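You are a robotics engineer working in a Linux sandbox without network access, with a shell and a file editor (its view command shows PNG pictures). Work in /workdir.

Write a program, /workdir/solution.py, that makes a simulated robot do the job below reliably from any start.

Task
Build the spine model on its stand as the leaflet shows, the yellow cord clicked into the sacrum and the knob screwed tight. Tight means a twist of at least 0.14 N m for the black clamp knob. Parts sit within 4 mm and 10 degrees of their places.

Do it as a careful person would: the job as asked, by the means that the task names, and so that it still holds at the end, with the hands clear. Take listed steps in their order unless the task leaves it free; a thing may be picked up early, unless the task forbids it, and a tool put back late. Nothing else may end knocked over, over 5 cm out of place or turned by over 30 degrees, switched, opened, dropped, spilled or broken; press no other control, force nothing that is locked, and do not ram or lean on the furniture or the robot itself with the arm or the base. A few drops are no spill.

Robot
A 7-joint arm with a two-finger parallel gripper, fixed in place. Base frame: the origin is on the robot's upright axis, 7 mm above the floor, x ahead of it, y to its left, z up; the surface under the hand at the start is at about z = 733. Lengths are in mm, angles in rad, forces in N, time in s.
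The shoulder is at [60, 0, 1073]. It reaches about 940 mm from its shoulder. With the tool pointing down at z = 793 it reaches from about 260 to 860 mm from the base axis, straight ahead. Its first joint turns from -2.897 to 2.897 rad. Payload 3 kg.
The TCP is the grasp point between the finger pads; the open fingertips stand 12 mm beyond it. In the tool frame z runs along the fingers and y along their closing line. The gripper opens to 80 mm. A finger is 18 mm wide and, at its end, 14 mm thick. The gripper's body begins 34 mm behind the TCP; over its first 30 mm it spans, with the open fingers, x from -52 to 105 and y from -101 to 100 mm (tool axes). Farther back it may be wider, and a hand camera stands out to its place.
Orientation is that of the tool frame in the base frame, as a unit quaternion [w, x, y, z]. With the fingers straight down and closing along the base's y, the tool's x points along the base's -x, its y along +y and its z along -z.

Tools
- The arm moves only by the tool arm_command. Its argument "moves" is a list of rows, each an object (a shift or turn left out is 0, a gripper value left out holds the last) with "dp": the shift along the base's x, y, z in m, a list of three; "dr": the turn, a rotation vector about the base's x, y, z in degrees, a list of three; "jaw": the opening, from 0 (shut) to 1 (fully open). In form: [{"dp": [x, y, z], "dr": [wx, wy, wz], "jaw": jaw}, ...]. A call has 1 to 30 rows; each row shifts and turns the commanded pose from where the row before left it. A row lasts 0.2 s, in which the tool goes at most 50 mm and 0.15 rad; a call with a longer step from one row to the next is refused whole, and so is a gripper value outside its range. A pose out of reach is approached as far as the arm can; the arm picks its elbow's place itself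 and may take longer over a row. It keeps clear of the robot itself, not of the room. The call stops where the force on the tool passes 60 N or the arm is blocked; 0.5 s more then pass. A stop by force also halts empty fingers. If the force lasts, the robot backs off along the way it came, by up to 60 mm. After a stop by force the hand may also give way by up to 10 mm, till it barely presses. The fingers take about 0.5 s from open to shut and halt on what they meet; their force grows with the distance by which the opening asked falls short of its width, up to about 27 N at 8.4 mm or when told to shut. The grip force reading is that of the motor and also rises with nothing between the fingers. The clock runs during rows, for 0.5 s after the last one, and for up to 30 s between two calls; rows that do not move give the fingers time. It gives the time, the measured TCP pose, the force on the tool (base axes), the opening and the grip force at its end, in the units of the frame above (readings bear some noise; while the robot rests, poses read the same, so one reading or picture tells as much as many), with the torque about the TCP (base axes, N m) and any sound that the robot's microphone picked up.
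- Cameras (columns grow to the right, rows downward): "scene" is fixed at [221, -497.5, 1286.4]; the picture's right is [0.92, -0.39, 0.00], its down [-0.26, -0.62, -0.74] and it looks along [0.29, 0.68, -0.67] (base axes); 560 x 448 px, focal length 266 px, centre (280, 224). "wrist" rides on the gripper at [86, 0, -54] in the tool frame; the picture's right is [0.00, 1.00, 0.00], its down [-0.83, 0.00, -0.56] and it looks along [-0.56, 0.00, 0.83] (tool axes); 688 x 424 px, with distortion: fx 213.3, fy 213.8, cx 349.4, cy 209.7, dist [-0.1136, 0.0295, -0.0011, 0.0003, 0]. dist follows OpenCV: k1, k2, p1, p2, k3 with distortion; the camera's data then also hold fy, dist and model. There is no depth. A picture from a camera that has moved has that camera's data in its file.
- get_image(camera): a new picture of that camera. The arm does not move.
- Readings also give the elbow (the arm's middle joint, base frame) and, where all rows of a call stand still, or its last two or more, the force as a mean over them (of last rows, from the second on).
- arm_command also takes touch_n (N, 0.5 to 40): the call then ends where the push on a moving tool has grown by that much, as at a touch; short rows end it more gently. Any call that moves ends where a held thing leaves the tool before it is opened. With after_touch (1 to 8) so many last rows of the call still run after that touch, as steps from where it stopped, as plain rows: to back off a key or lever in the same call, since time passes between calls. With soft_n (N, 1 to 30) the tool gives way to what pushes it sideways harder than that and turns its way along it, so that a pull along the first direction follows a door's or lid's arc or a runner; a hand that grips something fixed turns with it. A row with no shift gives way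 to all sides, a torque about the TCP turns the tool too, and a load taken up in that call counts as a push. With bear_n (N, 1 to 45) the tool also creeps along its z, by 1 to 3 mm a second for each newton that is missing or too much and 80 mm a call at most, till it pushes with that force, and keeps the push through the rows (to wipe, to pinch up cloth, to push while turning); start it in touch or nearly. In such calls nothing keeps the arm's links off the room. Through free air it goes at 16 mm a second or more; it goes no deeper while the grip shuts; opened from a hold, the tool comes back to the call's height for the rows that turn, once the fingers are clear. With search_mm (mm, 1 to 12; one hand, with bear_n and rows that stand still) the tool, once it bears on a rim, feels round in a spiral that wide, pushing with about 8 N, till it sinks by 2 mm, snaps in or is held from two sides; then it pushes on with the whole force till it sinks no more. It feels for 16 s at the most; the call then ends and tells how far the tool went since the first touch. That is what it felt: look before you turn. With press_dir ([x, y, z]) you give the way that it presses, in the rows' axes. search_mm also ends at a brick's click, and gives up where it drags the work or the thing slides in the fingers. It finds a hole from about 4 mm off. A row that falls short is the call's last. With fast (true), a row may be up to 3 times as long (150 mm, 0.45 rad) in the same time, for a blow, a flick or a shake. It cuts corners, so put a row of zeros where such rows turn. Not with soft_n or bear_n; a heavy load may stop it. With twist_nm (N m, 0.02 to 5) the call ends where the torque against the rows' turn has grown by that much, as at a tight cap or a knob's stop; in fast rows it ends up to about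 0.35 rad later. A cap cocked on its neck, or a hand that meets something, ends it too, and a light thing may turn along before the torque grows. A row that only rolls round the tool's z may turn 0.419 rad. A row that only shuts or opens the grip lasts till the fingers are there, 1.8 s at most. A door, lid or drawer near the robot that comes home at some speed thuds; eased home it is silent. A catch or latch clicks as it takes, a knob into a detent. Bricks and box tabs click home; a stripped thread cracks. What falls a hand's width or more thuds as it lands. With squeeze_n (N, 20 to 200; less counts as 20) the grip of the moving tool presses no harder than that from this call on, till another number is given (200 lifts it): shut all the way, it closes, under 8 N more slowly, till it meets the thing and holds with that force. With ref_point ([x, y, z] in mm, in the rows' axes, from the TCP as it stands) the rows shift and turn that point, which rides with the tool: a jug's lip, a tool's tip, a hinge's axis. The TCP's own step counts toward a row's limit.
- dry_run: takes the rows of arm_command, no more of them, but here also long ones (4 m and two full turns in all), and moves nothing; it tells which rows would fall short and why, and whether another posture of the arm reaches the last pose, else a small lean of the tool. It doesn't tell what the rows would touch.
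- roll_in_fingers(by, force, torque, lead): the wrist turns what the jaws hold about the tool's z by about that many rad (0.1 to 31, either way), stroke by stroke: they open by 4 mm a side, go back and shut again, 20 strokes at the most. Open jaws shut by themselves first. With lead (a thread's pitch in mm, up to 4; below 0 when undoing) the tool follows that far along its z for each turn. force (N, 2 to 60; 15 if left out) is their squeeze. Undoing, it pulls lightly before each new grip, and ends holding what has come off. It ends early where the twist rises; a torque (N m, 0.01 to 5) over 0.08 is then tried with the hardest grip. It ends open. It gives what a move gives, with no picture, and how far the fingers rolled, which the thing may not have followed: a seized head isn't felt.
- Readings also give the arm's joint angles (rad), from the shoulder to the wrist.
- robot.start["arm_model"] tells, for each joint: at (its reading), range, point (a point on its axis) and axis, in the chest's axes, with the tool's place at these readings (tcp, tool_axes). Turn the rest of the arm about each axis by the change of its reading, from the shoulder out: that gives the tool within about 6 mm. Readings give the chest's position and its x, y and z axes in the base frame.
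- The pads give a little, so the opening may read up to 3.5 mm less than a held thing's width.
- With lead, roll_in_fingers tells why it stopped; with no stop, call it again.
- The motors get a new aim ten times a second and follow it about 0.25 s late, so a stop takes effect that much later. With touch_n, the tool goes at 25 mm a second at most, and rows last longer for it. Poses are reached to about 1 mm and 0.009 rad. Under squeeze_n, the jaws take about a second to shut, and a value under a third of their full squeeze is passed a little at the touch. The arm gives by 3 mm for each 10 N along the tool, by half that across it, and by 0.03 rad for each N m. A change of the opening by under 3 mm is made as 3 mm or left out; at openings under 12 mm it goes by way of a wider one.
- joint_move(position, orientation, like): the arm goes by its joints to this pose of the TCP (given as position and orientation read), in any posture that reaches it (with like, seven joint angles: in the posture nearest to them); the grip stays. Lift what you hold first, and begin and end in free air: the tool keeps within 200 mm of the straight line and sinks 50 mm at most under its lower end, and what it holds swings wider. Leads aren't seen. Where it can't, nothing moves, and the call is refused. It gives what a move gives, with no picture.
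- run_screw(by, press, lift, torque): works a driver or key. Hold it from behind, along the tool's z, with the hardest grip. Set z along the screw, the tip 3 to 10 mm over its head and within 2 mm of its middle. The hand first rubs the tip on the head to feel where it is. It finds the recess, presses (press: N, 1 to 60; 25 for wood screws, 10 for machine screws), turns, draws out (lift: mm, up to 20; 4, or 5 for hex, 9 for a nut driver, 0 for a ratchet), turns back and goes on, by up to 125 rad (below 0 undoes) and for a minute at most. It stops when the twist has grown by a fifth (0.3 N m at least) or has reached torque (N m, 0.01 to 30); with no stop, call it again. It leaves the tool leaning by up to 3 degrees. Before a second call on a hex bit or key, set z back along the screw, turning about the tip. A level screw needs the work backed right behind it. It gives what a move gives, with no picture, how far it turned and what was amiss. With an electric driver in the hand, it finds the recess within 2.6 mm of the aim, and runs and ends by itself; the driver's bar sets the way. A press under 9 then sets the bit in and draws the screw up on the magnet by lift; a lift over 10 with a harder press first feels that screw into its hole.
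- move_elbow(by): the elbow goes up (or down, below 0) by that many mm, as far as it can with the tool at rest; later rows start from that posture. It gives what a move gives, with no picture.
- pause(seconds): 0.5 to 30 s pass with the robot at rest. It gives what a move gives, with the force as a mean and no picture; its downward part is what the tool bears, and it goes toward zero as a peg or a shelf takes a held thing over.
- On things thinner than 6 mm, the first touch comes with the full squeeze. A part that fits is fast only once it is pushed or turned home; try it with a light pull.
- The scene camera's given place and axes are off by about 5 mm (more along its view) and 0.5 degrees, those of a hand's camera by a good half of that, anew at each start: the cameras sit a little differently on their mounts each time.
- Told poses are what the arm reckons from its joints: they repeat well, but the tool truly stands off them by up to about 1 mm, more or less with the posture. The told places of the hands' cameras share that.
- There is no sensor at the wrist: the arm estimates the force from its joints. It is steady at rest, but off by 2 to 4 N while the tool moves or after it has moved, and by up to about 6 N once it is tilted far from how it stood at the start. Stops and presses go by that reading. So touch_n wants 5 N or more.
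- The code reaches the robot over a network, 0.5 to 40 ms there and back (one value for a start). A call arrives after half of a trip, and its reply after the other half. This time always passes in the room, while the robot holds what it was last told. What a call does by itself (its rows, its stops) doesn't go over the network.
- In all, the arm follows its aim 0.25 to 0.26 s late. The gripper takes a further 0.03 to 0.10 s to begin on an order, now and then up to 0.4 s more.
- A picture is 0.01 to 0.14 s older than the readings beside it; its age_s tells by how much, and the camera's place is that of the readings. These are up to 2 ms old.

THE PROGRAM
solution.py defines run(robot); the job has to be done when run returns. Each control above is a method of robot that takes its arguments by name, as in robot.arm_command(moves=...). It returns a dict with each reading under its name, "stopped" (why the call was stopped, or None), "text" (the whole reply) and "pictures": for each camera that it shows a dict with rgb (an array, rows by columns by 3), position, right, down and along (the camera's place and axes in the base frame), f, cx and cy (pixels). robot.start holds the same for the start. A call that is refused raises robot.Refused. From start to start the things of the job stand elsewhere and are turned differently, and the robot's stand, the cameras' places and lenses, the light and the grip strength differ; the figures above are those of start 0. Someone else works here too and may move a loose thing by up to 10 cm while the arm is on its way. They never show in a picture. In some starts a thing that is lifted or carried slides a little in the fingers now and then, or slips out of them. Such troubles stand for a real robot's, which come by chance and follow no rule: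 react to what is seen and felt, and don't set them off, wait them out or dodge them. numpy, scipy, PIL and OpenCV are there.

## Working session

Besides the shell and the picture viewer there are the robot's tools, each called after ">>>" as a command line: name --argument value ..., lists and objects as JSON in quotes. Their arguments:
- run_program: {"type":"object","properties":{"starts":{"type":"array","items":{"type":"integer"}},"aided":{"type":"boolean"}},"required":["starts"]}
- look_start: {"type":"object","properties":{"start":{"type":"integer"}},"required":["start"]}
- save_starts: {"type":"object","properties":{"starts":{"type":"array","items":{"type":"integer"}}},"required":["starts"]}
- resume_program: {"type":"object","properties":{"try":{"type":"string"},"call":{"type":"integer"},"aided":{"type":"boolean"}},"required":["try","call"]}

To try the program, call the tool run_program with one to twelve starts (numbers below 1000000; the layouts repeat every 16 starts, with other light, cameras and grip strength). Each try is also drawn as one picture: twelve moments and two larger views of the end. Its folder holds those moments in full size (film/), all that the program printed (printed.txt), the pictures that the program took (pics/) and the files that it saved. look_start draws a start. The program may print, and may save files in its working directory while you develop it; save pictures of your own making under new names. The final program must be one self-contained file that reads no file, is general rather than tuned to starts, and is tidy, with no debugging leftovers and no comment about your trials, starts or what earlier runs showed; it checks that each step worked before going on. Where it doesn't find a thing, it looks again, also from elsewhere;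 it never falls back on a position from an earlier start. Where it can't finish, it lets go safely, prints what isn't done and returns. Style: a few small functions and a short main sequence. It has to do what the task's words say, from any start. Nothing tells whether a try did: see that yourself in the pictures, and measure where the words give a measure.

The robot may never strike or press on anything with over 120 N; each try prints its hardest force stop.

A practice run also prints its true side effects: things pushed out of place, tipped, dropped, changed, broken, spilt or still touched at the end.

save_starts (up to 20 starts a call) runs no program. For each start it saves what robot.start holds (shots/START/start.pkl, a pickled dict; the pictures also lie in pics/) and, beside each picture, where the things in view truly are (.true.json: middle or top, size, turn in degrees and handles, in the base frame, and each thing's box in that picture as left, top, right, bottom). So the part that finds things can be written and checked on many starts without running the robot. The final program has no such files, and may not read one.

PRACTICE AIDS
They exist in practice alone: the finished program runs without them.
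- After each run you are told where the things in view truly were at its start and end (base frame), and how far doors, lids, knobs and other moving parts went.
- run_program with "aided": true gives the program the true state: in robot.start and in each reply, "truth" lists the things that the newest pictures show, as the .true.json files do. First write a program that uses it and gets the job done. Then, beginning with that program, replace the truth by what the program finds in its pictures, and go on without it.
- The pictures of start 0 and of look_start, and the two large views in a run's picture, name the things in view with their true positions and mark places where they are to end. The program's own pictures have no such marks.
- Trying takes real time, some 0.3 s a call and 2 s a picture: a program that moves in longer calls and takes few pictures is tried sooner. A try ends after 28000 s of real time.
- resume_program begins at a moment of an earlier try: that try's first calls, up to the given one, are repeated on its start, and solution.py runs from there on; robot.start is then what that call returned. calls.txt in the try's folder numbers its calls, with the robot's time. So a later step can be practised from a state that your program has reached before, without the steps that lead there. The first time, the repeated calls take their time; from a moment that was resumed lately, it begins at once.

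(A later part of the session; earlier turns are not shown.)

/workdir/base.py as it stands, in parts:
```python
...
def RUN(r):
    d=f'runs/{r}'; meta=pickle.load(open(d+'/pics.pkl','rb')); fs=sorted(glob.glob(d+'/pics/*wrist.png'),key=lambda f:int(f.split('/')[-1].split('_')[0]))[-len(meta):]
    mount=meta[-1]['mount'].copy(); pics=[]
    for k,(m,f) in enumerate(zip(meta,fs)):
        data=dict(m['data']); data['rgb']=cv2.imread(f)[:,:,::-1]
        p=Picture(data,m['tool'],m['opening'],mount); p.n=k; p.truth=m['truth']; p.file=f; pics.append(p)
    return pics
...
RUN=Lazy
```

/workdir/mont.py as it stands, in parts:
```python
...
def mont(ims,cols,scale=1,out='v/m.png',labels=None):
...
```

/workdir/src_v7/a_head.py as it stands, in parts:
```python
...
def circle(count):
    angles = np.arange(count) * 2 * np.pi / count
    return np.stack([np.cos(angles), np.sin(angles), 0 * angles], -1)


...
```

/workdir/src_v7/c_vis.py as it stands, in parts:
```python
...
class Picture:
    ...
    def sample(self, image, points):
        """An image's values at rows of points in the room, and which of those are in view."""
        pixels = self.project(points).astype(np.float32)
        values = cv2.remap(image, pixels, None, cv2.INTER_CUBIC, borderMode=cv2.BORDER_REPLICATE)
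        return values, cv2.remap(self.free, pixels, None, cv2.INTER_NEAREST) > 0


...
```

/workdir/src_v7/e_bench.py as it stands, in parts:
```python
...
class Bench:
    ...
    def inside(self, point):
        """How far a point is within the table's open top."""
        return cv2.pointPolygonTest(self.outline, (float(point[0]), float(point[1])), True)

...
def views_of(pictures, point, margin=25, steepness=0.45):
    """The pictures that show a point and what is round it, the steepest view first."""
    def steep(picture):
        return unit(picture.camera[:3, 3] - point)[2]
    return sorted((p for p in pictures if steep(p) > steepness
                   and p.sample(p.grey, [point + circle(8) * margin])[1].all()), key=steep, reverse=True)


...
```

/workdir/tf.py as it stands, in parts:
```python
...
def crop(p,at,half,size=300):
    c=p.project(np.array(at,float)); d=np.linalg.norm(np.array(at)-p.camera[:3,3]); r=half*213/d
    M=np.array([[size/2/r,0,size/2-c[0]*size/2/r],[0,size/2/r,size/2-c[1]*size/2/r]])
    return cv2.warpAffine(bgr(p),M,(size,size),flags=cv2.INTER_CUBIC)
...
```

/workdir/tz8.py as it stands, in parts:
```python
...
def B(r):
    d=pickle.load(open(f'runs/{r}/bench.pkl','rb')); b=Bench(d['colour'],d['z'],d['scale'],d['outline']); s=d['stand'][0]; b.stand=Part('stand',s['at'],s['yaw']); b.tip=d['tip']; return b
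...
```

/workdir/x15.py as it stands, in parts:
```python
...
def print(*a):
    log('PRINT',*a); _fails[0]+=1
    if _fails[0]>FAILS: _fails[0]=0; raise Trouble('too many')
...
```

>>> run_program --starts '[97]' --aided true

```text
start 97: the program ran to its end; ended at 3092 s after 1968 calls; force stops 0; side effects: none; picture: runs/036_start97/film.png
truly, at the start (base frame, mm): model stand middle [691.0, -235.0, 887.0], turned -133.0 degrees; model sacrum middle [601.0, 48.0, 768.0], turned -105.0 degrees; grey spinal disc middle [476.0, -470.0, 748.0], turned 162.0 degrees; red tipped vertebra middle [736.0, 302.0, 759.0], turned -118.0 degrees; red spinal disc middle [782.0, -466.0, 748.0], turned -127.0 degrees; orange tipped vertebra middle [390.0, 54.0, 759.0], turned 176.0 degrees; grey spinal disc middle [543.0, -176.0, 748.0], turned -19.0 degrees; green tipped vertebra middle [716.0, -50.0, 759.0], turned -62.0 degrees; grey spinal disc middle [594.0, -552.0, 748.0], turned -153.0 degrees; blue tipped vertebra middle [719.0, -565.0, 759.0], turned 149.0 degrees; grey spinal disc middle [564.0, -66.0, 748.0], turned 52.0 degrees; purple tipped vertebra middle [429.0, 192.0, 759.0], turned -48.0 degrees; grey spinal disc middle [609.0, -456.0, 748.0], turned -131.0 degrees; black tipped vertebra middle [613.0, 205.0, 759.0], turned -85.0 degrees; yellow spinal cord rod middle [704.0, -413.0, 868.0], turned -1.0 degrees; black clamp knob middle [472.0, -164.0, 752.0], turned 179.0 degrees
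truly, at the end (base frame, mm): model stand middle [690.0, -235.0, 887.0], turned -133.0 degrees; model sacrum middle [692.0, -236.0, 784.0], turned -132.0 degrees; grey spinal disc middle [476.0, -470.0, 748.0], turned 162.0 degrees; red tipped vertebra middle [698.0, -244.0, 833.0], turned -136.0 degrees; red spinal disc middle [782.0, -466.0, 748.0], turned -127.0 degrees; orange tipped vertebra middle [390.0, 54.0, 759.0], turned 176.0 degrees; grey spinal disc middle [683.0, -228.0, 813.0], turned 46.0 degrees; green tipped vertebra middle [716.0, -50.0, 759.0], turned -62.0 degrees; grey spinal disc middle [594.0, -552.0, 748.0], turned -153.0 degrees; blue tipped vertebra middle [719.0, -565.0, 759.0], turned 149.0 degrees; grey spinal disc middle [564.0, -66.0, 748.0], turned 52.0 degrees; purple tipped vertebra middle [429.0, 192.0, 759.0], turned -48.0 degrees; grey spinal disc middle [609.0, -456.0, 748.0], turned -131.0 degrees; black tipped vertebra middle [613.0, 205.0, 759.0], turned -85.0 degrees; yellow spinal cord rod middle [703.0, -246.0, 893.0], turned -135.0 degrees; black clamp knob middle [472.0, -164.0, 752.0], turned 179.0 degrees
Trying again: the red disc was not found.
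Trying again: the red disc was not found.
Trying again: the red disc was not found.
Trying again: the red disc was not found.
Trying again: the red disc was not found.
Trying again: the red disc was not found.
Trying again: the red disc was not found.
Trying again: the red disc was not found.
Trying again: the red disc was not found.
Trying again: the red disc was not found.
Stopped: the red disc could not be fitted. Not done: red disc, L4, grey disc, L3, grey disc, L2, grey disc, L1, grey disc, T12, knob.
```

```bash
cd /workdir && ./lg.sh 036_start97 'parts|red|bore|STEP|TROU' | head -40 | cut -c1-200; cat src/e_bench.py
```

```text
parts ['cord', 'sacr', 'L2', 'L3', 'L4', 'L1', 'T12', 'L5', 'grey', 'grey', 'grey', 'grey', 'grey', 'knob'] []
parts ['cord', 'sacr', 'L2', 'L3', 'L4', 'L1', 'T12', 'L5', 'grey', 'grey', 'grey', 'grey', 'grey', 'knob'] []
parts ['cord', 'sacr', 'L2', 'L3', 'L4', 'L1', 'T12', 'L5', 'grey', 'grey', 'grey', 'grey', 'grey', 'knob'] []
STEP 0 call 76
STEP 1 call 118
STEP 2 call 156
bore 0.17
STEP 3 call 199
STEP 4 call 247
parts ['L2', 'L3', 'L1', 'T12', 'grey', 'grey', 'grey', 'grey', 'knob'] ['vertebra', [393.25, 75.75, 769.32], yaw=0.0, tilt=0.0]
parts ['L2', 'L3', 'L4', 'L1', 'T12', 'grey', 'grey', 'grey', 'grey', 'knob'] []
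parts ['L2', 'L3', 'L4', 'L1', 'T12', 'grey', 'grey', 'grey', 'grey', 'knob'] []
parts ['L2', 'L3', 'L4', 'L1', 'T12', 'grey', 'grey', 'grey', 'grey', 'knob'] []
parts ['L2', 'L3', 'L4', 'L1', 'T12', 'grey', 'grey', 'grey', 'grey', 'knob'] []
parts ['L2', 'L3', 'L4', 'L1', 'T12', 'grey', 'grey', 'grey', 'grey', 'knob'] []
parts ['L2', 'L3', 'L4', 'L1', 'T12', 'grey', 'grey', 'grey', 'grey', 'knob'] []
parts ['L2', 'L3', 'L4', 'L1', 'T12', 'grey', 'grey', 'grey', 'grey', 'knob'] []
parts ['L2', 'L3', 'L4', 'L1', 'T12', 'grey', 'grey', 'grey', 'grey', 'knob'] []
TROUBLE the red disc was not found
STEP 4 call 374
inspect red disc
shows red disc -30.6
parts ['L2', 'L3', 'L1', 'T12', 'grey', 'grey', 'grey', 'grey', 'knob'] ['vertebra', [394. , 75.57, 769.32], yaw=0.0, tilt=0.0]
parts ['L2', 'L3', 'L4', 'L1', 'T12', 'grey', 'grey', 'grey', 'grey', 'knob'] []
parts ['L2', 'L3', 'L4', 'L1', 'T12', 'grey', 'grey', 'grey', 'grey', 'knob'] []
parts ['L2', 'L3', 'L1', 'T12', 'grey', 'grey', 'grey', 'grey', 'knob'] ['vertebra', [393.57, 76.57, 769.32], yaw=0.0, tilt=0.0]
parts ['L2', 'L3', 'L4', 'T12', 'T12', 'grey', 'grey', 'grey', 'grey', 'knob'] []
parts ['L2', 'L3', 'L4', 'T12', 'T12', 'grey', 'grey', 'grey', 'grey', 'knob'] []
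parts ['L2', 'L3', 'L4', 'L1', 'T12', 'grey', 'grey', 'grey', 'grey', 'knob'] []
parts ['L2', 'L3', 'L4', 'L1', 'T12', 'grey', 'grey', 'grey', 'grey', 'knob'] []
parts ['L2', 'L3', 'L4', 'L1', 'T12', 'grey', 'grey', 'grey', 'grey', 'knob'] []
parts ['L2', 'L3', 'L4', 'L1', 'T12', 'grey', 'grey', 'grey', 'grey', 'knob'] []
parts ['L2', 'L3', 'L4', 'L1', 'T12', 'grey', 'grey', 'grey', 'grey', 'knob'] []
parts ['L2', 'L3', 'L4', 'L1', 'T12', 'grey', 'grey', 'grey', 'grey', 'knob'] []
TROUBLE the red disc was not found
STEP 4 call 551
inspect red disc
shows red disc -30.6
parts ['L2', 'L3', 'L1', 'T12', 'grey', 'grey', 'grey', 'grey', 'knob'] ['vertebra', [392.94, 75.76, 769.32], yaw=0.0, tilt=0.0]
parts ['L2', 'L3', 'L4', 'L1', 'T12', 'grey', 'grey', 'grey', 'grey', 'knob'] []
# ---------------------------------------------------------------- what is on the table

@dataclass(eq=False)
class Part:
    name: str
    at: np.ndarray
    yaw: float = 0.0
    tilt: float = 0.0  # about its x: -90 or 90 on its side, -180 upside down, any other if it leans

    @property
    def kind(self):
        return kind_of(self.name)

    @property
    def posture(self):
        return self.kind, "leaning" if self.tilt % 90 else self.tilt

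    @property
    def pose(self):
        return pose_of(self.at, turn("z", self.yaw) @ turn("x", self.tilt))


def kind_of(name):
    return "vertebra" if name in VERTEBRAE else name.split()[-1]


# Upright posts (x, y, radius, top) that cover a part, in its own frame.
POSTS = {"disc": [(-8, 0, 17, 0), (8, 0, 17, 0)], "knob": [(0, 0, 15, 0)],
         "vertebra": [(-9, 0, 19, 0), (9, 0, 19, 0), (-32, 31, 10, -3), (32, 31, 10, -3),
                      (-16, 36, 5, 5), (16, 36, 5, 5), (0, 28, 22, -3), (0, 53, 9, -3)],
         "sacrum": [(0, 10, 33, 0), (-35, 9, 18, 0), (35, 9, 18, 0)],
         "cord": [(0, 0, 7, 0), (0, 0, 12, -190), (0, 0, 48, -228)],
         "stand": [(x, y, 26, 0) for x in range(-50, 51, 25) for y in range(-35, 56, 30)]}
# Balls (x, y, z, radius) that cover a part, in its own frame.
BODY = {"disc": [(x, 0, -5, 17) for x in (-8, 8)], "knob": [(0, 0, -9, 16)],
        "vertebra": [(x, y, -12, 22) for x, y in ((-9, 0), (9, 0), (-24, 30), (24, 30), (0, 42))],
        "sacrum": [(x, 10, -25, 33) for x in (-24, 0, 24)],
        "cord": [(0, 0, -z, 8) for z in range(0, 231, 10)]}
# For a part on its side: its tilt, and how high its middle is.
LYING = {"vertebra": (90, 18), "sacrum": (-90, 28), "knob": (-90, 14)}


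def gap_between(posts, others):
    return (np.linalg.norm(posts[:, None, :2] - others[:, :2], axis=-1) - posts[:, 2:3] - others[:, 2]).min()


@dataclass(eq=False)
class Bench:
    """All that is known about the table."""
    colour: np.ndarray
    z: float
    scale: float = 1.0
    outline: np.ndarray = None                  # of the table's open top
    fixed: list = field(default_factory=list)   # posts for the leaflet, the walls and the cord's holder
    loose: list = field(default_factory=list)   # parts that lie about
    built: list = field(default_factory=list)   # names of the parts on the stand
    tried: list = field(default_factory=list)   # the tool's poses where it has gone for a part in vain
    stand: Part = None                          # its frame is at the rod's foot
    tip: np.ndarray = None                      # of the rod
    socket_offset: np.ndarray = None            # of the cord's socket, in the stand's frame

    @property
    def socket(self):
        return place(self.stand.pose, self.socket_offset)

    def balanced(self, picture):
        """A picture's red, green and blue, scaled so that the table is grey."""
        return (picture.rgb / np.exp([self.colour[0], 0, self.colour[1]])).transpose(2, 0, 1)

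    def height(self, name):
        return HEIGHT[kind_of(name)] * self.scale

    def length(self, name):
        return CORD_LENGTH * self.scale if name == "cord" else self.height(name)

    def stack_top(self):
        return self.stand.at[2] + sum(self.height(name) for name in self.built if name != "cord")

    def seat(self, name):
        """The next part as it is to sit on the stand."""
        if name == "cord":
            return Part(name, self.socket + UP * (CORD_LENGTH - SOCKET_DEPTH) * self.scale)
        return Part(name, np.append(self.tip[:2], self.stack_top() + self.height(name)), self.stand.yaw)

    def inside(self, point):
        """How far a point is within the table's open top."""
        return cv2.pointPolygonTest(self.outline, (float(point[0]), float(point[1])), True)

    def missing(self):
        """The kinds of which fewer parts are known than are still needed."""
        return Counter(map(kind_of, ORDER[len(self.built):])) - Counter(part.kind for part in self.loose)

    def middle(self, part):
        return place(part.pose, (0, 11 * self.scale * (part.name == "sacrum"), -self.length(part.name) / 2))

    def centred(self, name, middle, yaw, tilt):
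        return Part(name, middle - self.middle(Part(name, 0 * UP, yaw, tilt)), yaw, tilt)

    def ground(self, point):
        """The point under the given one on the table, or on the stand's plate."""
        x, y, _ = place(np.linalg.inv(self.stand.pose), point) / self.scale
        return np.append(point[:2], self.stand.at[2] if abs(x) < 75 and abs(y - 10) < 70 else self.z)

    def posts_of(self, part, shape=None):
        shape = np.array(BODY[part.kind] if part.tilt else shape or POSTS[part.kind]) * self.scale
        if part.tilt:
            return np.insert(place(part.pose, shape[:, :3]) + UP * shape[:, 3:], 2, shape[:, 3], axis=1)
        return np.insert(place(part.pose, shape[:, [0, 1, 3]]), 2, shape[:, 2], axis=1)

    def model_posts(self):
        stack = (self.stack_top() - self.stand.at[2]) / self.scale
        model = [(0, 0, ROD_RADIUS, ROD_HEIGHT - HEIGHT["stand"])]
        if self.built:
            model += [(x, y, r, HEIGHT["sacrum"]) for x, y, r, _ in POSTS["sacrum"]]
        if "cord" in self.built:
            model.append((0, CORD_OFFSET, CORD_RADIUS, 252))
        if "L5" in self.built:
            model += [(x, y, r, stack + top) for x, y, r, top in POSTS["vertebra"]]
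        return self.posts_of(self.stand, model)

    def posts(self, without=None):
        return np.vstack([*self.fixed, self.model_posts(),
                          *(self.posts_of(part) for part in [self.stand, *self.loose] if part is not without)])

    def propped(self, part):
        """Whether a part is so close to something else that it may lean on it."""
        return gap_between(self.posts_of(part), self.posts(without=part)) < 0


def shows(bench, pictures, part, roughly=False):
    """Whether a part's colour, if in the hand's shadow, is seen where it should be; roughly, any but the table's."""
    points = np.outer(range(10, 180, 5), -UP) if part.name == "cord" else circle(24) * 10 - UP * 0.8 * bench.length(part.name)
    votes = 0
    for picture in pictures:
        mask = colour_mask(picture, bench.colour, COLOUR.get(part.name, "bone"), 0.2 if part.name == "sacrum" else 0.6)
        if roughly:
            mask |= ~colour_mask(picture, bench.colour, "table") | colour_mask(picture, bench.colour, "dark")
        values, seen = picture.sample(mask * 1.0, [place(part.pose, points)])
        votes += (values - 0.45)[seen].sum()
    log('shows', part.name, round(votes, 1))
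    return votes >= 0


def top_mask(bench, pictures, grid, name):
    return grid.merge(pictures, [colour_mask(p, bench.colour, name) for p in pictures]) > 0.5


def map_table(bench, pictures, grid):
    """Find the table's outline, and fence off the leaflet and what lies beyond the far edges."""
    bare = ndimage.binary_opening(top_mask(bench, pictures, grid, "table"), iterations=2)
    top = largest(ndimage.binary_fill_holes(ndimage.binary_closing(bare, iterations=4)))
    gap = 45 / grid.step
    top |= ndimage.distance_transform_edt(ndimage.distance_transform_edt(~top) < gap) > gap
    contours, _ = cv2.findContours(top.astype(np.uint8), cv2.RETR_EXTERNAL, cv2.CHAIN_APPROX_NONE)
    columns, rows = max(contours, key=len)[:, 0].T
    bench.outline = grid.points[rows, columns, :2].astype(np.float32)
    corners = cv2.boxPoints(cv2.minAreaRect(bench.outline))
    middle, far = corners.mean(0), 2e4
    bench.fixed = leaflet_posts(bench, corners)
    for edge in (corners + np.roll(corners, 1, axis=0)) / 2:
        outward = unit(edge - middle)
        if outward @ edge > 0:
            bench.fixed.append((*(edge + outward * (far + 15)), far, bench.z + far))


def leaflet_posts(bench, corners):
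    """The leaflet cuts a notch into the table's outline and leans back from its front edge."""
    notch = np.array([point for point in bench.outline
                      if cv2.pointPolygonTest(corners, point.tolist(), True) > 50])
    if len(notch) < 60:
        raise Trouble("the leaflet is not to be seen")
    best = []
    for yaw in bearing(notch.mean(0)) + np.arange(-50, 51):
        local = notch @ turn("z", yaw)[:2, :2]
        near = np.abs(local[:, 0, None] - local[::5, 0]) < 4
        edge = local[near[:, near.sum(0).argmax()]]
        if len(edge) > len(best):
            best, axes = edge, turn("z", yaw)[:2, :2]
    front, ends = np.median(best[:, 0]), (best[:, 1].min() + 15, best[:, 1].max() - 15)
    return [(*axes @ (front + 22 + back, side), 25, bench.z + min(1.85 * (back + 15), 270))
            for back in range(0, 141, 20) for side in np.linspace(*ends, 13)]


def spot_parts(bench, pictures, centre, half):
    """Rough places of the discs and bones in a square of the table; a large bone may be of either kind."""
    def spot(name, level, areas, shaded=False):
        grid = Grid([centre[0], centre[1], bench.z + level], half, 2.0)
        mask = top_mask(bench, pictures, grid, COLOUR.get(name, "bone"))
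        if shaded:
            mask = ndimage.binary_dilation(mask, iterations=5) & ~top_mask(bench, pictures, grid, "table")
        return [Part(name, bench.ground(at) + UP * bench.height(name)) for at, radius, area in blobs(grid, mask)
                if 12 < radius / bench.scale < 36 and areas[0] < area / bench.scale ** 2 < areas[1]
                and bench.inside(at) > 8 and apart(at, bench.tip) > 30]

    found = ([] if bench.built else spot("sacrum", 24, (2400, 7000))) + spot("vertebra", 24, (700, 4500))
    standing = [part for part in spot("vertebra", 24, (700, 2500), shaded=True)
                if bench.inside(part.at) > 40 and all(apart(part.at, other.at) > 65 for other in [bench.stand, *found])]
    return found + spot("grey disc", 9, (500, 2600)) + spot("red disc", 9, (500, 2600)) + standing


def views_of(pictures, point, margin=25, steepness=0.45):
    """The pictures that show a point and what is round it, the steepest view first."""
    def steep(picture):
        return unit(picture.camera[:3, 3] - point)[2]
    return sorted((p for p in pictures if steep(p) > steepness
                   and p.sample(p.grey, [point + circle(8) * margin])[1].all()), key=steep, reverse=True)


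def locate(bench, picture, part, reach=8.0, strict=True):
    """The exact pose of a part that lies flat near where it is believed to be, or None."""
    scale = bench.scale
    if part.kind == "knob":
        values, share = fit_outline([picture], oval_model("knob"), [*part.at, 0, scale], [0, 1], (6, 3, 1.5))
        log('knob', share)
        return Part(part.name, values[:3], part.yaw) if share > 0.6 else None
    if part.kind == "sacrum":
        return locate_sacrum(bench, picture, part, reach)
    hole = find_hole(picture, part.at, reach, 3.7 * scale)
    if hole is None:
        return None
    fits = []
    for name in VERTEBRAE if part.kind == "vertebra" else [part.name]:
        start = best_fit([picture], oval_model(name), ([*hole, yaw, scale] for yaw in range(0, 180, 6)))
        fits.append((outline_score([picture], oval_model(name), start), name, start))
    _, name, start = max(fits)
    values, share = fit_outline([picture], oval_model(name), start, [0, 1, 3, 4], (2.0, 1.0))
    if share < 0.45 or abs(values[4] / scale - 1) > 0.12 or apart(values, hole) > 3:
        if strict:
            return None
        values = start
    found = Part(name, (values[:3] + hole) / 2, values[3])
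    return tell_vertebra(bench, picture, found, values[4]) if part.kind == "vertebra" else found


def patch_mean(bench, picture, image, pose, xs, ys, z=0):
    return picture.sample(image, place(pose, np.array([list(product(xs, ys, [z]))]) * bench.scale))[0][0].mean(0)


def tell_vertebra(bench, picture, part, size):
    """Turn a vertebra's frame toward its arch, and name it by its width and its tip's colour."""
    def mean_over(image, yaw, *patch):
        return patch_mean(bench, picture, image, upright(part.at, yaw), *patch)

    bone = colour_mask(picture, bench.colour, "bone").astype(np.float32)
    yaw = max((part.yaw, part.yaw + 180), key=lambda y: mean_over(bone, y, (-13, 13), range(22, 37), -6))
    tip = (mean_over(picture.colour, yaw, (-1, 0, 1), range(42, 50), -8)
           - mean_over(picture.colour, yaw, (-13, 13), range(-5, 6)))[:2]
    seen = np.append(tip, OVAL[part.name][0] * size / bench.scale + 0.2)
    doubts = 0.12, 0.25, np.linalg.norm(picture.camera[:3, 3] - part.at) / 300
    name = min(VERTEBRAE, key=lambda n: np.linalg.norm((seen - (*VERTEBRAE[n], OVAL[n][0])) / doubts))
    return Part(name, part.at, yaw)


def locate_sacrum(bench, picture, part, reach):
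    """The sacrum by its wings and its two holes, of which the cord's socket is the wider."""
    scale = bench.scale
    first = find_hole(picture, part.at, reach + 8, 4.2 * scale)
    if first is None:
        return None
    round_it = (first + circle(72) * CORD_OFFSET * scale)[:, None]
    inner, outer = (picture.sample(picture.grey, round_it + circle(12) * r * scale)[0] for r in (3, 9))
    second = find_hole(picture, round_it[np.argmax(outer.min(1) - inner.max(1)), 0], 3, 4.6 * scale)
    if second is None:
        return None
    socket, hole = sorted((first, second), key=lambda at: np.divide(*(
        picture.sample(picture.grey, [at + circle(24) * r * scale])[0].mean() for r in (4.6, 9))))
    socket, hole = find_hole(picture, socket, 2, 5.6 * scale), find_hole(picture, hole, 2, 3.7 * scale)
    if socket is None or hole is None or abs(apart(socket, hole) / scale - CORD_OFFSET) > 3.5:
        return None
    found, bare = Part(part.name, hole, bearing(socket - hole) - 90), colour_mask(picture, bench.colour, "table") * 1.0
    wings = [patch_mean(bench, picture, bare, found.pose, (33 * side, 37 * side), (8, 11, 14), -15) for side in (-1, 1)]
    return found if max(wings) < 0.4 else None


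def locate_flat_cord(bench, picture, near):
    """The cord where it lies flat, by its silhouette from above, or None; its top is the tapered end."""
    def bluntness(direction):
        depth = (points @ direction).max() - points @ direction
        return (depth < 5).sum() / (depth < 35).sum()

    grid = Grid([*near[:2], bench.z + CORD_RADIUS * bench.scale], 270, 0.7)
    red, _, blue = bench.balanced(picture)
    tint = picture.sample(red - blue, grid.points)[0]
    mask = ndimage.binary_dilation(top_mask(bench, [picture], grid, "yellow"), iterations=3)
    mask &= tint > 0.6 * ndimage.maximum_filter(tint * mask, 31)
    if mask.sum() < 1000:
        return None
    points = grid.points[largest(mask)]
    axis = np.linalg.eigh(np.cov(points.T))[1][:, 2]
    along = (points - points.mean(0)) @ axis
    log('lying cord', np.ptp(along) - bench.length("cord"), bluntness(axis) / bluntness(-axis))
    if abs(np.ptp(along) - bench.length("cord")) > 8:
        return None
    middle = points.mean(0) + axis * (along.min() + along.max()) / 2
    return bench.centred("cord", middle, bearing(min(axis, -axis, key=bluntness)) - 90, -90)


def locate_lying(bench, picture, part):
    """A part on its side, by its silhouette from above, or None.

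    At its top the sacrum is wider, a vertebra narrower, and the knob is ribbed."""
    length, (tilt, height) = bench.length(part.name), LYING[part.kind]
    grid = Grid(bench.ground(part.at) + UP * height * bench.scale, length + 40, 0.7)
    mask = top_mask(bench, [picture], grid, COLOUR.get(part.name, "bone")) & ~top_mask(bench, [picture], grid, "table")
    mask = ndimage.binary_opening(ndimage.binary_closing(mask, iterations=4), iterations=2)
    if not mask.any():
        return None
    mask &= largest(ndimage.distance_transform_edt(~mask) < (30 if part.kind == "vertebra" else 1))
    points, thickness = grid.points[mask], ndimage.distance_transform_edt(mask)[mask]
    reach = points @ circle(720).T
    narrowest, flattest = np.argmin(np.ptp(reach, axis=0)), np.argmax((reach > reach.max(0) - 2).sum(0))
    yaw = (flattest if part.kind == "vertebra" else narrowest) / 2 + 90
    x, y, _ = (points @ turn("z", yaw)).T
    weights = np.full(len(x), 1 if part.name == "sacrum" else -1)
    if part.name == "knob":
        left, right = picture.sample(picture.grey, [points + turn("z", yaw)[:, 0] * side for side in (-1, 1)])[0]
        weights = np.abs(left - right) * (np.abs(x - x.mean()) < 9) * (np.abs(y - y.mean()) < length / 2 - 1.5)
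    end = 20 if part.name == "sacrum" else 7
    log('lying', part.name, np.ptp(y) - length, np.ptp(x), weights[y < y.min() + end].sum(), weights[y > y.max() - end].sum())
    if weights[y < y.min() + end].sum() > weights[y > y.max() - end].sum():
        x, y, yaw = -x, -y, yaw + 180
    if not -8 < np.ptp(y) - length < (6 if part.name == "knob" else 19):
        return None
    middle = [np.average(x, weights=thickness ** 8), (y.min() + y.max()) / 2, points[0, 2]]
    if part.kind == "vertebra" and np.diff(np.sort(x[np.abs(y - middle[1]) < 2.5])).max(initial=0) > 8:
        middle = [(x.min() + x.max()) / 2, middle[1], middle[2] + 25]  # its coloured tip is up: take it by that
    return bench.centred(part.name, turn("z", yaw) @ middle, yaw + 90 + tilt, tilt)


def upside_down(bench, picture, part):
    """Whether a vertebra shows no lettering, the sacrum no notches by its socket, or the knob its bore."""
    def mean_over(xs, ys, image=picture.grey):
        return patch_mean(bench, picture, image, part.pose, xs, ys)

    if part.kind == "vertebra":
        log('letters', mean_over(range(-6, 7), range(-13, -7)) / mean_over((-12, 12), range(-8, 0)))
        return mean_over(range(-6, 7), range(-13, -7)) > 0.92 * mean_over((-12, 12), range(-8, 0))
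    if part.kind == "sacrum":
        unlike_face = np.linalg.norm(picture.colour - mean_over((-12, 12), (0, 8), picture.colour), axis=-1)
        log('notch', mean_over((-16, -14, 14, 16), (19, 20, 21), unlike_face))
        return mean_over((-16, -14, 14, 16), (19, 20, 21), unlike_face) < 0.25
    log('bore', mean_over((-1, 1), (-1, 1)) / mean_over((-6, 6), (-6, 6)))
    return part.kind == "knob" and abs(np.log(mean_over((-1, 1), (-1, 1)) / mean_over((-6, 6), (-6, 6)))) > 0.25


def examine(bench, picture, part, propped):
    """The pose of a part, however it lies, in a picture from straight above it; or None."""
    if part.name == "cord":
        return locate_flat_cord(bench, picture, part.at)
    found = locate(bench, picture, part, 12)
    if found and upside_down(bench, picture, found):
        return Part(found.name, found.at - UP * bench.height(found.name), found.yaw + 180, -180)
    if not found and part.kind in LYING:
        found = locate_lying(bench, picture, part)
    return found or locate(bench, picture, part, 12, strict=not propped)


def locate_in(bench, pictures, part, reach=8.0):
    for picture in views_of(pictures, part.at)[:3]:
        found = locate(bench, picture, part, reach)
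        if found:
            return found
    return None


def find_stand(bench, pictures, centre, half, free):
    """Fit the plate, the largest island on the table; its label tells which way it faces."""
    grid = Grid([centre[0], centre[1], bench.z + 12], half, 3.0)
    islands = [(radius, at) for at, radius, _ in blobs(grid, ~top_mask(bench, pictures, grid, "table"))
               if 52 < radius < 95 and bench.inside(at) > 50]
    if not islands:
        raise Trouble("the stand is not to be seen")
    middle = np.append(max(islands, key=lambda island: island[0])[1][:2], bench.z + bench.height("stand"))
    views, model = views_of(pictures, middle, 20), plate_model()
    label = np.array([[(x, y, 0) for x in range(54, 66, 2) for y in range(-25, 46, 3)]])

    def values_at(yaw, scale):
        return np.array([*place(upright(middle, yaw), [0, -10 * scale, 0]), yaw, scale])

    def lettering(values):
        points = place(upright(values[:3], values[3]), label * values[4])
        return sum((np.abs(np.diff(grey)) * seen[:, 1:]).mean()
                   for grey, seen in (view.sample(view.grey, points) for view in views[:3]))

    if not views:
        raise Trouble("the stand is not to be seen")
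    scales = (0.92, 0.96, 1.0, 1.04, 1.08) if 4 in free else (bench.scale,)
    values = best_fit(views[:1], model, (values_at(yaw, s) for yaw in range(0, 180, 5) for s in scales))
    values = max((values_at(values[3] + quarter, values[4]) for quarter in (0, 90, 180, 270)), key=lettering)
    values, share = fit_outline(views, model, values, free, (12, 6, 3, 2))
    if share < 0.4:
        raise Trouble("the stand's plate could not be measured")
    return values


def best_on_table(bench, grid, scores, least, name):
    """The named part at the best score on the table, or None."""
    for index in np.argsort(scores, axis=None)[::-1][:(scores > least).sum()]:
        at = grid.points.reshape(-1, 3)[index]
        if bench.inside(at) > 15:
            return Part(name, np.append(at[:2], bench.z + bench.height(name)))
    return None


def find_knob(bench, pictures, centre, half):
    grid = Grid([centre[0], centre[1], bench.z + 12], half, 2.0)
    dark, bare = (grid.merge(pictures, [colour_mask(p, bench.colour, name) for p in pictures])
                  for name in ("dark", "table"))
    scores = grid.ring_mean(dark, 0, 12) * grid.ring_mean(bare * (1 - dark), 20, 28)
    return best_on_table(bench, grid, scores, 0.55, "knob")


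def yellow_points(bench, pictures):
    """Points over the table that nearly all views agree to be yellow."""
    masks = [colour_mask(picture, bench.colour, "yellow") for picture in pictures]
    levels, rows = bench.z + np.arange(0, 260, 2.5), [[[0, 0, 0]] * 104]
    for picture, mask in zip(pictures, masks):
        eye = picture.camera[:3, 3]
        rows += [eye + np.outer(levels - eye[2], ray / ray[2]) for ray in picture.rays(mask) if ray[2] < -0.3]
    points, votes, against = np.array(rows), 0, 0
    for picture, mask in zip(pictures, masks):
        yellow, seen = picture.sample(ndimage.binary_dilation(mask) * 1.0, points)
        votes = votes + seen * yellow
        against = against + seen * (1 - yellow) * (np.linalg.norm(points - picture.camera[:3, 3], axis=-1) < 700)
    points = points[(votes > 2.5) & (against < votes / 3.5)]
    return points[[bench.inside(point) > -15 for point in points]]


def find_cord(bench, pictures):
    """The cord, upright in its holder or however it has fallen, as the longest yellow line; or None."""
    points, length = yellow_points(bench, pictures), bench.length("cord")

    def near_line(ends):
        return points[np.linalg.norm(np.cross(points - ends[0], unit(ends[1] - ends[0])), axis=1) < 12]

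    def cover(ends):
        return len(np.unique(near_line(ends) @ unit(ends[1] - ends[0]) // 20)) * len(near_line(ends))

    if len(points) < 30:
        return None
    line = near_line(max(combinations(points[::len(points) // 24], 2), key=cover))
    for _ in range(3):
        middle, axis = line.mean(0), np.linalg.eigh(np.cov(line.T))[1][:, 2]
        line = near_line((middle, middle + axis))
        line = line[np.abs((line - middle) @ axis) < 0.7 * length]
    ends = np.percentile((line - middle) @ axis, (0.5, 99.5))
    middle, tilt = middle + axis * ends.mean(), -np.degrees(np.arccos(axis[2]))
    log('line', len(points), len(line), np.ptp(ends), middle, tilt)
    if np.ptp(ends) < 0.45 * length:
        return None
    if abs(axis[2]) > 0.99:
        return Part("cord", np.append(middle[:2], bench.z + bench.height("cord")))
    return bench.centred("cord", middle, bearing(axis) - 90, tilt)
```

```bash
cd /workdir && cat src/c_vis.py; cat base.py tf.py tq.py tz8.py
```

```text
# ---------------------------------------------------------------- pictures

class Picture:
    """A hand camera picture in log colours: red over green, blue over green, brightness."""

    def __init__(self, data, tool, opening, mount):
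        self.data, self.tool, self.mount = data, tool, mount
        axes = np.array([data["right"], data["down"], data["along"]], float).T
        self.told = pose_of(data["position"], axes)
        rgb = cv2.GaussianBlur(np.asarray(data["rgb"], np.float32), (0, 0), 0.6)
        self.grey = rgb.mean(-1)
        red, green, blue = np.log(rgb + 4).transpose(2, 0, 1)
        self.colour = np.dstack([red - green, blue - green, (red + green + blue) / 3])
        self.rgb = rgb
        self.free = np.ones_like(self.grey)  # 0 where the view is blocked
        self.hide_hand(opening)

    @property
    def camera(self):
        """The camera's pose, corrected by the error of its mount as far as it is known."""
        return self.told @ self.mount

    def hide(self, corners):
        cv2.fillConvexPoly(self.free, cv2.convexHull(self.project(corners).astype(np.int32)), 0)

    def hide_hand(self, opening):
        self.free[int(self.project(place(self.tool, [20, 0, -31]))[1]):] = 0
        for side in (-1, 1):
            self.hide(place(self.tool, [(x, side * (opening / 2 + out), z) for x in (-13, 13)
                                        for out, z in ((-2, 15), (19, 15), (36, -15), (36, -34), (-2, -34))]))

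    def without(self, posts, level):
        """A copy that leaves out upright posts (x, y, radius, top) as far as they stand over a level."""
        other = copy(self)
        other.free = self.free.copy()
        for x, y, radius, top in posts:
            if top > level + 8:
                other.hide(np.vstack([circle(8) * (radius + 2) + [x, y, z] for z in np.linspace(level, top, 6)]))
        return other

    def project(self, points):
        camera, data = self.camera, self.data
        local = (np.asarray(points, float) - camera[:3, 3]) @ camera[:3, :3]
        x, y = np.moveaxis(np.clip(local[..., :2] / np.maximum(local[..., 2:], 1), -4, 4), -1, 0)
        k1, k2, p1, p2, k3 = data["dist"]
        r2 = x * x + y * y
        gain = 1 + r2 * (k1 + r2 * (k2 + r2 * k3))
        u = x * gain + 2 * p1 * x * y + p2 * (r2 + 2 * x * x)
        v = y * gain + 2 * p2 * x * y + p1 * (r2 + 2 * y * y)
        return np.stack([data["f"] * u + data["cx"], data["fy"] * v + data["cy"]], -1)

    def rays(self, mask):
        """Directions in the room of a few hundred of a mask's pixels."""
        data, pixels = self.data, np.argwhere(mask * self.free)[:, None, ::-1] * 1.0
        if not len(pixels):
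            return np.empty((0, 3))
        lens = np.array([[data["f"], 0, data["cx"]], [0, data["fy"], data["cy"]], [0, 0, 1]])
        flat = cv2.undistortPointsIter(pixels[::1 + len(pixels) // 900], lens, np.array(data["dist"]),
                                       None, None, (cv2.TERM_CRITERIA_COUNT, 30, 0))
        return unit(np.insert(flat[:, 0], 2, 1, axis=1) @ self.camera[:3, :3].T)

    def sample(self, image, points):
        """An image's values at rows of points in the room, and which of those are in view."""
        pixels = self.project(points).astype(np.float32)
        values = cv2.remap(image, pixels, None, cv2.INTER_CUBIC, borderMode=cv2.BORDER_REPLICATE)
        return values, cv2.remap(self.free, pixels, None, cv2.INTER_NEAREST) > 0


class Grid:
    """A level square of points, to look at pictures from straight above."""

    def __init__(self, centre, half, step):
        self.step = step
        ticks = np.arange(-round(half / step), round(half / step) + 1) * step
        x, y = np.meshgrid(ticks, ticks)
        self.points = np.dstack([x, y, 0 * x]) + centre
        self.radius = np.hypot(x, y)

    def merge(self, pictures, images, favour=8):
        """The mean of one image per picture, in favour of the steepest views."""
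        total, weights = 0.0, 1e-9
        for picture, image in zip(pictures, images):
            values, seen = picture.sample(image.astype(np.float32), self.points)
            weight = seen * np.abs(unit(picture.camera[:3, 3] - self.points)[..., 2]) ** favour
            total, weights = total + values * weight, weights + weight
        return total / weights

    def ring_mean(self, values, inner, outer):
        """At each point, the mean of the values between two distances from it."""
        distance = Grid(np.zeros(3), outer, self.step).radius
        ring = (distance >= inner) & (distance < outer)
        return cv2.filter2D(values, -1, ring / ring.sum())


def colour_mask(picture, table, name, shade=0.12):
    """Where a picture has the named colour; colours are judged against the table's."""
    red, blue, light = (picture.colour - table).transpose(2, 0, 1)
    tinted = np.hypot(cv2.blur(red, (3, 3)), cv2.blur(blue, (3, 3))) > 0.085
    if name == "table":
        return ~tinted
    bare = (~tinted * picture.free).astype(np.float32)
    light = light - (cv2.blur(light * bare, (121, 121)) + 1e-3 * np.median(light)) / (
        cv2.blur(bare, (121, 121)) + 1e-3)
    masks = {"bone": (red > 0.12) & (red < 0.5) & (red - blue > 0.07) & (blue > -0.3) & (light > -shade),
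             "grey": (blue > 0.065) & (blue - red > 0.02) & (light > -shade),
             "red": (red > 0.55) & (blue > -0.3),
             "yellow": (blue < -0.4) & (red > 0.12) & (red < 0.6),
             "dark": (light < -0.15) & (red + blue - light > 0.35) & (red < 0.4)}
    return masks[name]


def filled(mask, area):
    """The mask without its holes of less than that many cells."""
    labels, _ = ndimage.label(~mask)
    return mask | (np.bincount(labels.ravel()) < area)[labels]


def largest(mask):
    labels, count = ndimage.label(mask)
    if not count:
        raise Trouble("the pictures do not show what was looked for")
    return labels == 1 + np.argmax(np.bincount(labels.ravel())[1:])


def blobs(grid, mask):
    """Middle, inner radius and area of each patch that is thicker than a bone's spurs."""
    depth = ndimage.distance_transform_edt(filled(mask, 170 / grid.step ** 2)) * grid.step
    cores, count = ndimage.label(depth >= 9)
    distance, nearest = ndimage.distance_transform_edt(cores == 0, return_indices=True)
    labels = cores[tuple(nearest)] * (distance * grid.step < 9)
    for label in range(1, count + 1):
        inside = labels == label
        radius = depth[inside].max()
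        core = inside & (depth > radius - 2.5)
        yield grid.points[core].mean(0), radius, inside.sum() * grid.step ** 2


def find_hole(picture, guess, reach, radius=3.7):
    """The middle of the dark hole in a level face near the guess, or None."""
    grid = Grid(guess, reach + radius + 6, 0.25)
    grey, seen = picture.sample(picture.grey, grid.points)
    inner = grid.ring_mean(grey, 0, radius - 0.7)
    outer, square = (grid.ring_mean(image, radius + 1, radius + 4) for image in (grey, grey ** 2))
    score = (outer - inner - np.sqrt(np.maximum(square - outer ** 2, 0))) / (outer + 1)
    best = np.unravel_index(np.argmax(score * seen * (grid.radius <= reach)), score.shape)
    if score[best] < 0.08 or not seen[best] or grid.radius[best] > reach:
        return None
    darkness = np.clip(((outer[best] - grey) / (outer[best] - inner[best]) - 0.3) / 0.3, 0, 1)
    centre = grid.points[best]
    for _ in range(3):
        weight = darkness * (np.linalg.norm(grid.points - centre, axis=-1) < radius + 1.3)
        centre = np.tensordot(weight, grid.points, 2) / weight.sum()
    return centre


def edge_profiles(picture, points, normals, offsets):
    """How sharply the colour changes at these offsets across an outline; 0 where hidden."""
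    lines = points[:, None] + normals[:, None] * np.asarray(offsets)[:, None]
    per_mm = np.linalg.norm(picture.project(points + normals) - picture.project(points), axis=-1)
    half = (normals * 0.7 / np.maximum(per_mm, 0.1)[:, None])[:, None]
    (inner, seen), (outer, also) = (picture.sample(picture.rgb, lines + s * half) for s in (-1, 1))
    return np.linalg.norm(inner - outer, axis=-1) * (seen & also).all(1, keepdims=True)


def outline_score(pictures, model, values):
    """How much of an edge there is, on average, along a model's outline."""
    return np.mean([np.sqrt(edge_profiles(picture, *model(values, picture), [0.0])).mean()
                    for picture in pictures])


def fit_outline(pictures, model, values, free, reaches=(3.0, 1.5, 1.0)):
    """Adjust the free values till the model's outline lies on the edges in the pictures.

    Returns the values and the share of the visible outline that found its edge."""
    values = np.array(values, float)

    def changed(numbers):
        trial = values.copy()
        trial[free] = numbers
        return trial

    def misses(numbers):
        return np.concatenate([
            ((picture.project(model(changed(numbers), picture)[0]) - pixels) * across).sum(1)[found]
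            for picture, (pixels, across, found, _) in zip(pictures, edges)])

    for reach in reaches:
        edges = [nearest_edges(picture, *model(values, picture), reach) for picture in pictures]
        if sum(found.sum() for _, _, found, _ in edges) < 12:
            return values, 0.0
        result = least_squares(misses, values[free], loss="cauchy", f_scale=0.4, x_scale="jac",
                               max_nfev=12)
        values = changed(result.x)
    return values, (np.abs(result.fun) < 0.8).sum() / sum(seen.sum() for *_, seen in edges)


def nearest_edges(picture, points, normals, reach):
    """The strongest edge across each point of an outline, as pixels and pixel normals."""
    pixel_size = np.linalg.norm(points - picture.camera[:3, 3], axis=1).min() / picture.data["f"]
    offsets = np.linspace(-1, 1, 41) * max(reach, 1.5 * pixel_size)
    profiles = ndimage.gaussian_filter1d(edge_profiles(picture, points, normals, offsets), 1.5)
    best, seen = profiles.argmax(1), profiles.max(1) > 0
    found = (profiles.max(1) > 4) & (best > 0) & (best < len(offsets) - 1)
    along = np.gradient(picture.project(points), axis=0)
    return (picture.project(points + normals * offsets[best, None]),
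            unit(along[:, ::-1] * [1, -1]), found, seen)


def flat_model(points, normals, height=0.0):
    """A level outline, its near side that much lower; values: x, y, z, yaw and scale."""
    def model(values, picture):
        pose = upright(values[:3], values[3])
        rim, outward = place(pose, points * values[4]), normals @ pose[:3, :3].T
        near = ((picture.camera[:3, 3] - rim) * outward).sum(1) > 0
        return rim - np.outer(near, UP) * height * values[4], outward
    return model


def oval_model(name, height=0.0):
    """A part's top face or, given its height, its silhouette, which is all that the black knob shows."""
    wide, deep = OVAL[name]
    return flat_model(circle(72) * [wide, deep, 0], unit(circle(72) * [deep, wide, 0]),
                      HEIGHT[name] if name == "knob" else height)


def plate_model():
    """The stand's rounded plate, about the foot of its rod."""
    rim = circle(120) * 110
    core = np.clip(rim, [-50, -45, 0], [50, 45, 0])
    return flat_model(core + 25 * unit(rim - core) + [0, 10, 0], unit(rim - core), 13.0)


def pole_model(radius, depths):
    """A pole's end and its flanks at these depths; values: its tip, and its two slopes."""
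    def model(values, picture):
        axis = values[:3] - np.outer(depths, [values[3], values[4], 1.0])
        facing = turn("z", bearing(values[:3] - picture.camera[:3, 3]) - 90)
        side, end = np.tile(facing[:, 0], (len(depths), 1)), circle(24)[2:11] @ facing.T
        return (np.vstack([axis[::-1] + radius * side, values[:3] + 2.5 * end, axis - radius * side]),
                np.vstack([side, end, -side]))
    return model


def best_fit(pictures, model, trials):
    return max(map(np.array, trials), key=lambda values: outline_score(pictures, model, values))


def fit_pole(pictures, guess, radius, depths, free):
    """The tip and slopes of the pole that ends near the guess, and the share of edges found."""
    model, end = pole_model(radius, depths), pole_model(radius, [])
    values = best_fit(pictures, model, ([*at, 0, 0] for at in Grid(guess, 8, 0.8).points.reshape(-1, 3)))
    values, _ = fit_outline(pictures, model, values, free, (1.5, 1.0))
    levels = np.arange(-7, 12.1, 0.25)
    scores = np.array([outline_score(pictures, end, values + [0, 0, z, 0, 0]) for z in levels])
    values[2] += levels[np.argmax(scores[:-20] - np.maximum(scores[10:-10], scores[20:]))]
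    return fit_outline(pictures, model, values, free, (0.8,))


import glob,sys,time,pickle,json
exec(''.join(open(f).read() for f in sorted(glob.glob('src/*.py'))))
from mont import mont
np.set_printoptions(precision=2,suppress=True,linewidth=220)
def START(n): return pickle.load(open(f'shots/{n}/start.pkl','rb'))
def RUN(r):
    d=f'runs/{r}'; meta=pickle.load(open(d+'/pics.pkl','rb')); fs=sorted(glob.glob(d+'/pics/*wrist.png'),key=lambda f:int(f.split('/')[-1].split('_')[0]))[-len(meta):]
    mount=meta[-1]['mount'].copy(); pics=[]
    for k,(m,f) in enumerate(zip(meta,fs)):
        data=dict(m['data']); data['rgb']=cv2.imread(f)[:,:,::-1]
        p=Picture(data,m['tool'],m['opening'],mount); p.n=k; p.truth=m['truth']; p.file=f; pics.append(p)
    return pics
def BENCH(r):
    d=pickle.load(open(f'runs/{r}/bench.pkl','rb')); d['loose']=[Part(**p) for p in d['loose']]; d['stand']=Part(**d['stand'][0]); d['loose']=[p for p in d['loose'] if p.name!='holder']; d.pop('socket',0); d['socket_offset']=np.array([0,28,50])*d['scale']; return Bench(**d)
def bgr(p): return np.ascontiguousarray(np.asarray(p.data['rgb'])[:,:,::-1])
def log(*a): print(*a)
class Lazy:
    "pictures of a run, loaded when asked for"
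    def __init__(s,r):
        d=f'runs/{r}'; s.meta=pickle.load(open(d+'/pics.pkl','rb')); s.fs=sorted(glob.glob(d+'/pics/*wrist.png'),key=lambda f:int(f.split('/')[-1].split('_')[0]))[-len(s.meta):]; s.mount=s.meta[-2]['mount'].copy()
    def __len__(s): return len(s.meta)
    def __getitem__(s,k):
        if isinstance(k,slice): return [s[i] for i in range(len(s))[k]]
        m=s.meta[k]; data=dict(m['data']); data['rgb']=cv2.imread(s.fs[k])[:,:,::-1]
        p=Picture(data,m['tool'],m['opening'],s.mount); p.n=k; p.truth=m['truth']; p.file=s.fs[k]; return p
RUN=Lazy
from base import *
import re
def crop(p,at,half,size=300):
    c=p.project(np.array(at,float)); d=np.linalg.norm(np.array(at)-p.camera[:3,3]); r=half*213/d
    M=np.array([[size/2/r,0,size/2-c[0]*size/2/r],[0,size/2/r,size/2-c[1]*size/2/r]])
    return cv2.warpAffine(bgr(p),M,(size,size),flags=cv2.INTER_CUBIC)
if __name__=='__main__':
    for r in sorted(glob.glob('runs/0[12]*')):
        try: meta=pickle.load(open(r+'/pics.pkl','rb'))
        except Exception: continue
        seen={}
        for k,m in enumerate(meta):
            for t in m.get('truth') or []:
                if t.get('tilt',0)>20 and t['centre'][2]<800 and 'leaf' not in t['name']: seen.setdefault((t['name'],t['tilt'],tuple(int(c) for c in t['centre'])),[]).append(k)
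        sl=re.findall(r'the (.*) slipped',open(r+'/printed.txt').read())
        if seen or sl: print(r,sl,{k:(v[0],v[-1],len(v)) for k,v in seen.items()})
from tf import *
def lines(r,pat,back=1):
    "pictures taken just before log lines that match"
    out=[];last=[]
    for l in open(f'runs/{r}/log.txt'):
        if l.startswith('   pic'): last.append(int(l.split()[1]))
        elif re.search(pat,l): out.append((last[-back:],l.strip()[:200]))
    return out
def tr(p,name): return [(t['centre'],t['yaw'],t['tilt']) for t in p.truth or [] if name in t['name']]
def STATE(r,call):
    d,m=pickle.load(open(f'runs/{r}/state{call}.pkl','rb')); d['loose']=[Part(**p) for p in d['loose']]; d['stand']=Part(**d['stand'][0]); d.pop('rod_offset',0); return Bench(**d)
def best_view(P,at,k0,k1):
    def sc(k):
        m=P.meta[k]; c=np.array(m['data']['position']); v=np.array(at)-c; d=np.linalg.norm(v); v=v/d
        return (v@np.array(m['data']['along'])>0.75)*(v@np.array(m['data']['down'])<0.3)*(-v[2])**3/d
    return max(range(k0,min(k1,len(P))),key=sc)
class FakeRobot:
    def __init__(s,n): s.start=START(n%16)
def ARM(n): return Arm(FakeRobot(n))
def short(p): return (p.name,[int(v) for v in p.at],round(float(p.yaw)),round(float(p.tilt)))
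from tq import *
import base; L=[]; base.log=lambda *a: L.append(a)
def B(r):
    d=pickle.load(open(f'runs/{r}/bench.pkl','rb')); b=Bench(d['colour'],d['z'],d['scale'],d['outline']); s=d['stand'][0]; b.stand=Part('stand',s['at'],s['yaw']); b.tip=d['tip']; return b
def test(r,ks,ident=False,quiet=False):
    P=RUN(r); b=B(r)
    if ident: P.mount=np.eye(4)
    pics=[P[k] for k in ks]; t=time.time(); c=find_cord(b,pics); T=[x for p in pics for x in tr(p,'cord')]
    e=(b.middle(c)-T[-1][0]) if c and T else None
    if not quiet or c is None or c.tilt or (e is not None and np.hypot(*e[:2])>8): print(r,ks[0],len(ks),c and round(c.tilt),e,T and T[-1][2],L and L[-1][1:4],round(time.time()-t,1))
if __name__=='__main__':
    for r in sorted(glob.glob('runs/016*')+glob.glob('runs/02[49]*')):
        r=r[5:]; ks=lines(r,'^(parts|felt)',20)[0][0]; test(r,ks,True,True)
    test('029_start92',lines('029_start92','^line',7)[1][0])
    for r in ('026_start10','026_start5','026_start13','027_start0','027_start5','027_start13','028_start0','028_start5','028_start13'):
        X=lines(r,'^(parts|DROPPED cord)',7); i=[j for j,x in enumerate(X) if 'DROPPED' in x[1]]
        if i: test(r,X[i[0]+1][0])
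```

```bash
cd /workdir && cat > ta1.py <<'E'
from tz8 import *
r='036_start97'; P=RUN(r); b=B(r)
at=np.array([782,-466,753.])
ims=[]
for k in range(0,14):
    p=P[k]
    if views_of([p],at):
        v=p.sample(p.colour-b.colour,[at+circle(24)*10])[0][0].mean(0); print(k,v,p.sample(p.rgb,[at+circle(24)*10])[0][0].mean(0))
        ims.append(crop(p,at,70))
print(b.colour,b.inside(at))
mont(ims[:4],4)
E
python3 ta1.py
```

```text
0 [ 0.86 -0.25  0.02] [169.2   77.92  48.5 ]
1 [ 0.57 -0.16 -0.09] [124.47  74.71  51.5 ]
3 [ 0.92 -0.28 -0.14] [151.26  64.84  38.73]
4 [ 0.93 -0.3  -0.18] [147.51  62.6   36.5 ]
5 [ 0.95 -0.32 -0.09] [164.88  68.59  39.14]
8 [ 0.92 -0.27 -0.06] [162.92  70.37  42.3 ]
10 [ 0.73 -0.51 -0.18] [138.56  73.02  34.05]
12 [ 0.93 -0.29 -0.01] [175.15  74.22  43.98]
[-0.11 -0.2   4.48] 292.0
```

View /workdir/v/m.png

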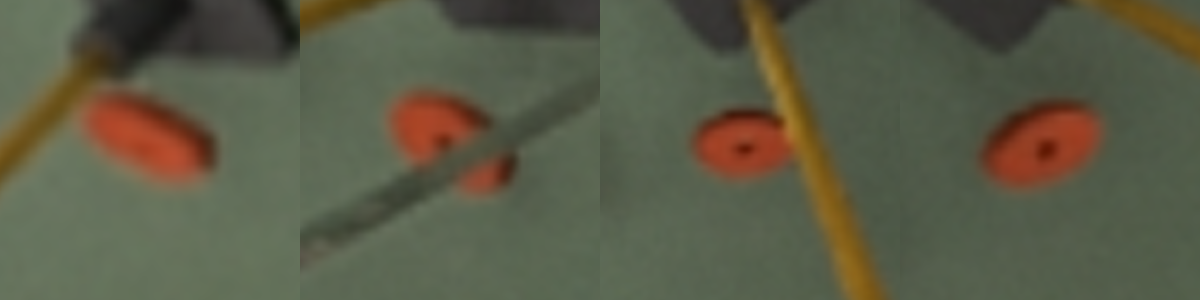

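>>> save_starts --starts '[3000,3001,3002,3003,3004,3005,3006,3007,3008,3009,3010,3011,3012,3013,3014,3015,3016,3017,3018,3019]'

```text
shots/3000: start.pkl, pics/000_scene.true.json, pics/000_wrist.true.json
shots/3001: start.pkl, pics/000_scene.true.json, pics/000_wrist.true.json
shots/3002: start.pkl, pics/000_scene.true.json, pics/000_wrist.true.json
shots/3003: start.pkl, pics/000_scene.true.json, pics/000_wrist.true.json
shots/3004: start.pkl, pics/000_scene.true.json, pics/000_wrist.true.json
shots/3005: start.pkl, pics/000_scene.true.json, pics/000_wrist.true.json
shots/3006: start.pkl, pics/000_scene.true.json, pics/000_wrist.true.json
shots/3007: start.pkl, pics/000_scene.true.json, pics/000_wrist.true.json
shots/3008: start.pkl, pics/000_scene.true.json, pics/000_wrist.true.json
shots/3009: start.pkl, pics/000_scene.true.json, pics/000_wrist.true.json
shots/3010: start.pkl, pics/000_scene.true.json, pics/000_wrist.true.json
shots/3011: start.pkl, pics/000_scene.true.json, pics/000_wrist.true.json
shots/3012: start.pkl, pics/000_scene.true.json, pics/000_wrist.true.json
shots/3013: start.pkl, pics/000_scene.true.json, pics/000_wrist.true.json
shots/3014: start.pkl, pics/000_scene.true.json, pics/000_wrist.true.json
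shots/3015: start.pkl, pics/000_scene.true.json, pics/000_wrist.true.json
shots/3016: start.pkl, pics/000_scene.true.json, pics/000_wrist.true.json
shots/3017: start.pkl, pics/000_scene.true.json, pics/000_wrist.true.json
shots/3018: start.pkl, pics/000_scene.true.json, pics/000_wrist.true.json
shots/3019: start.pkl, pics/000_scene.true.json, pics/000_wrist.true.json
```

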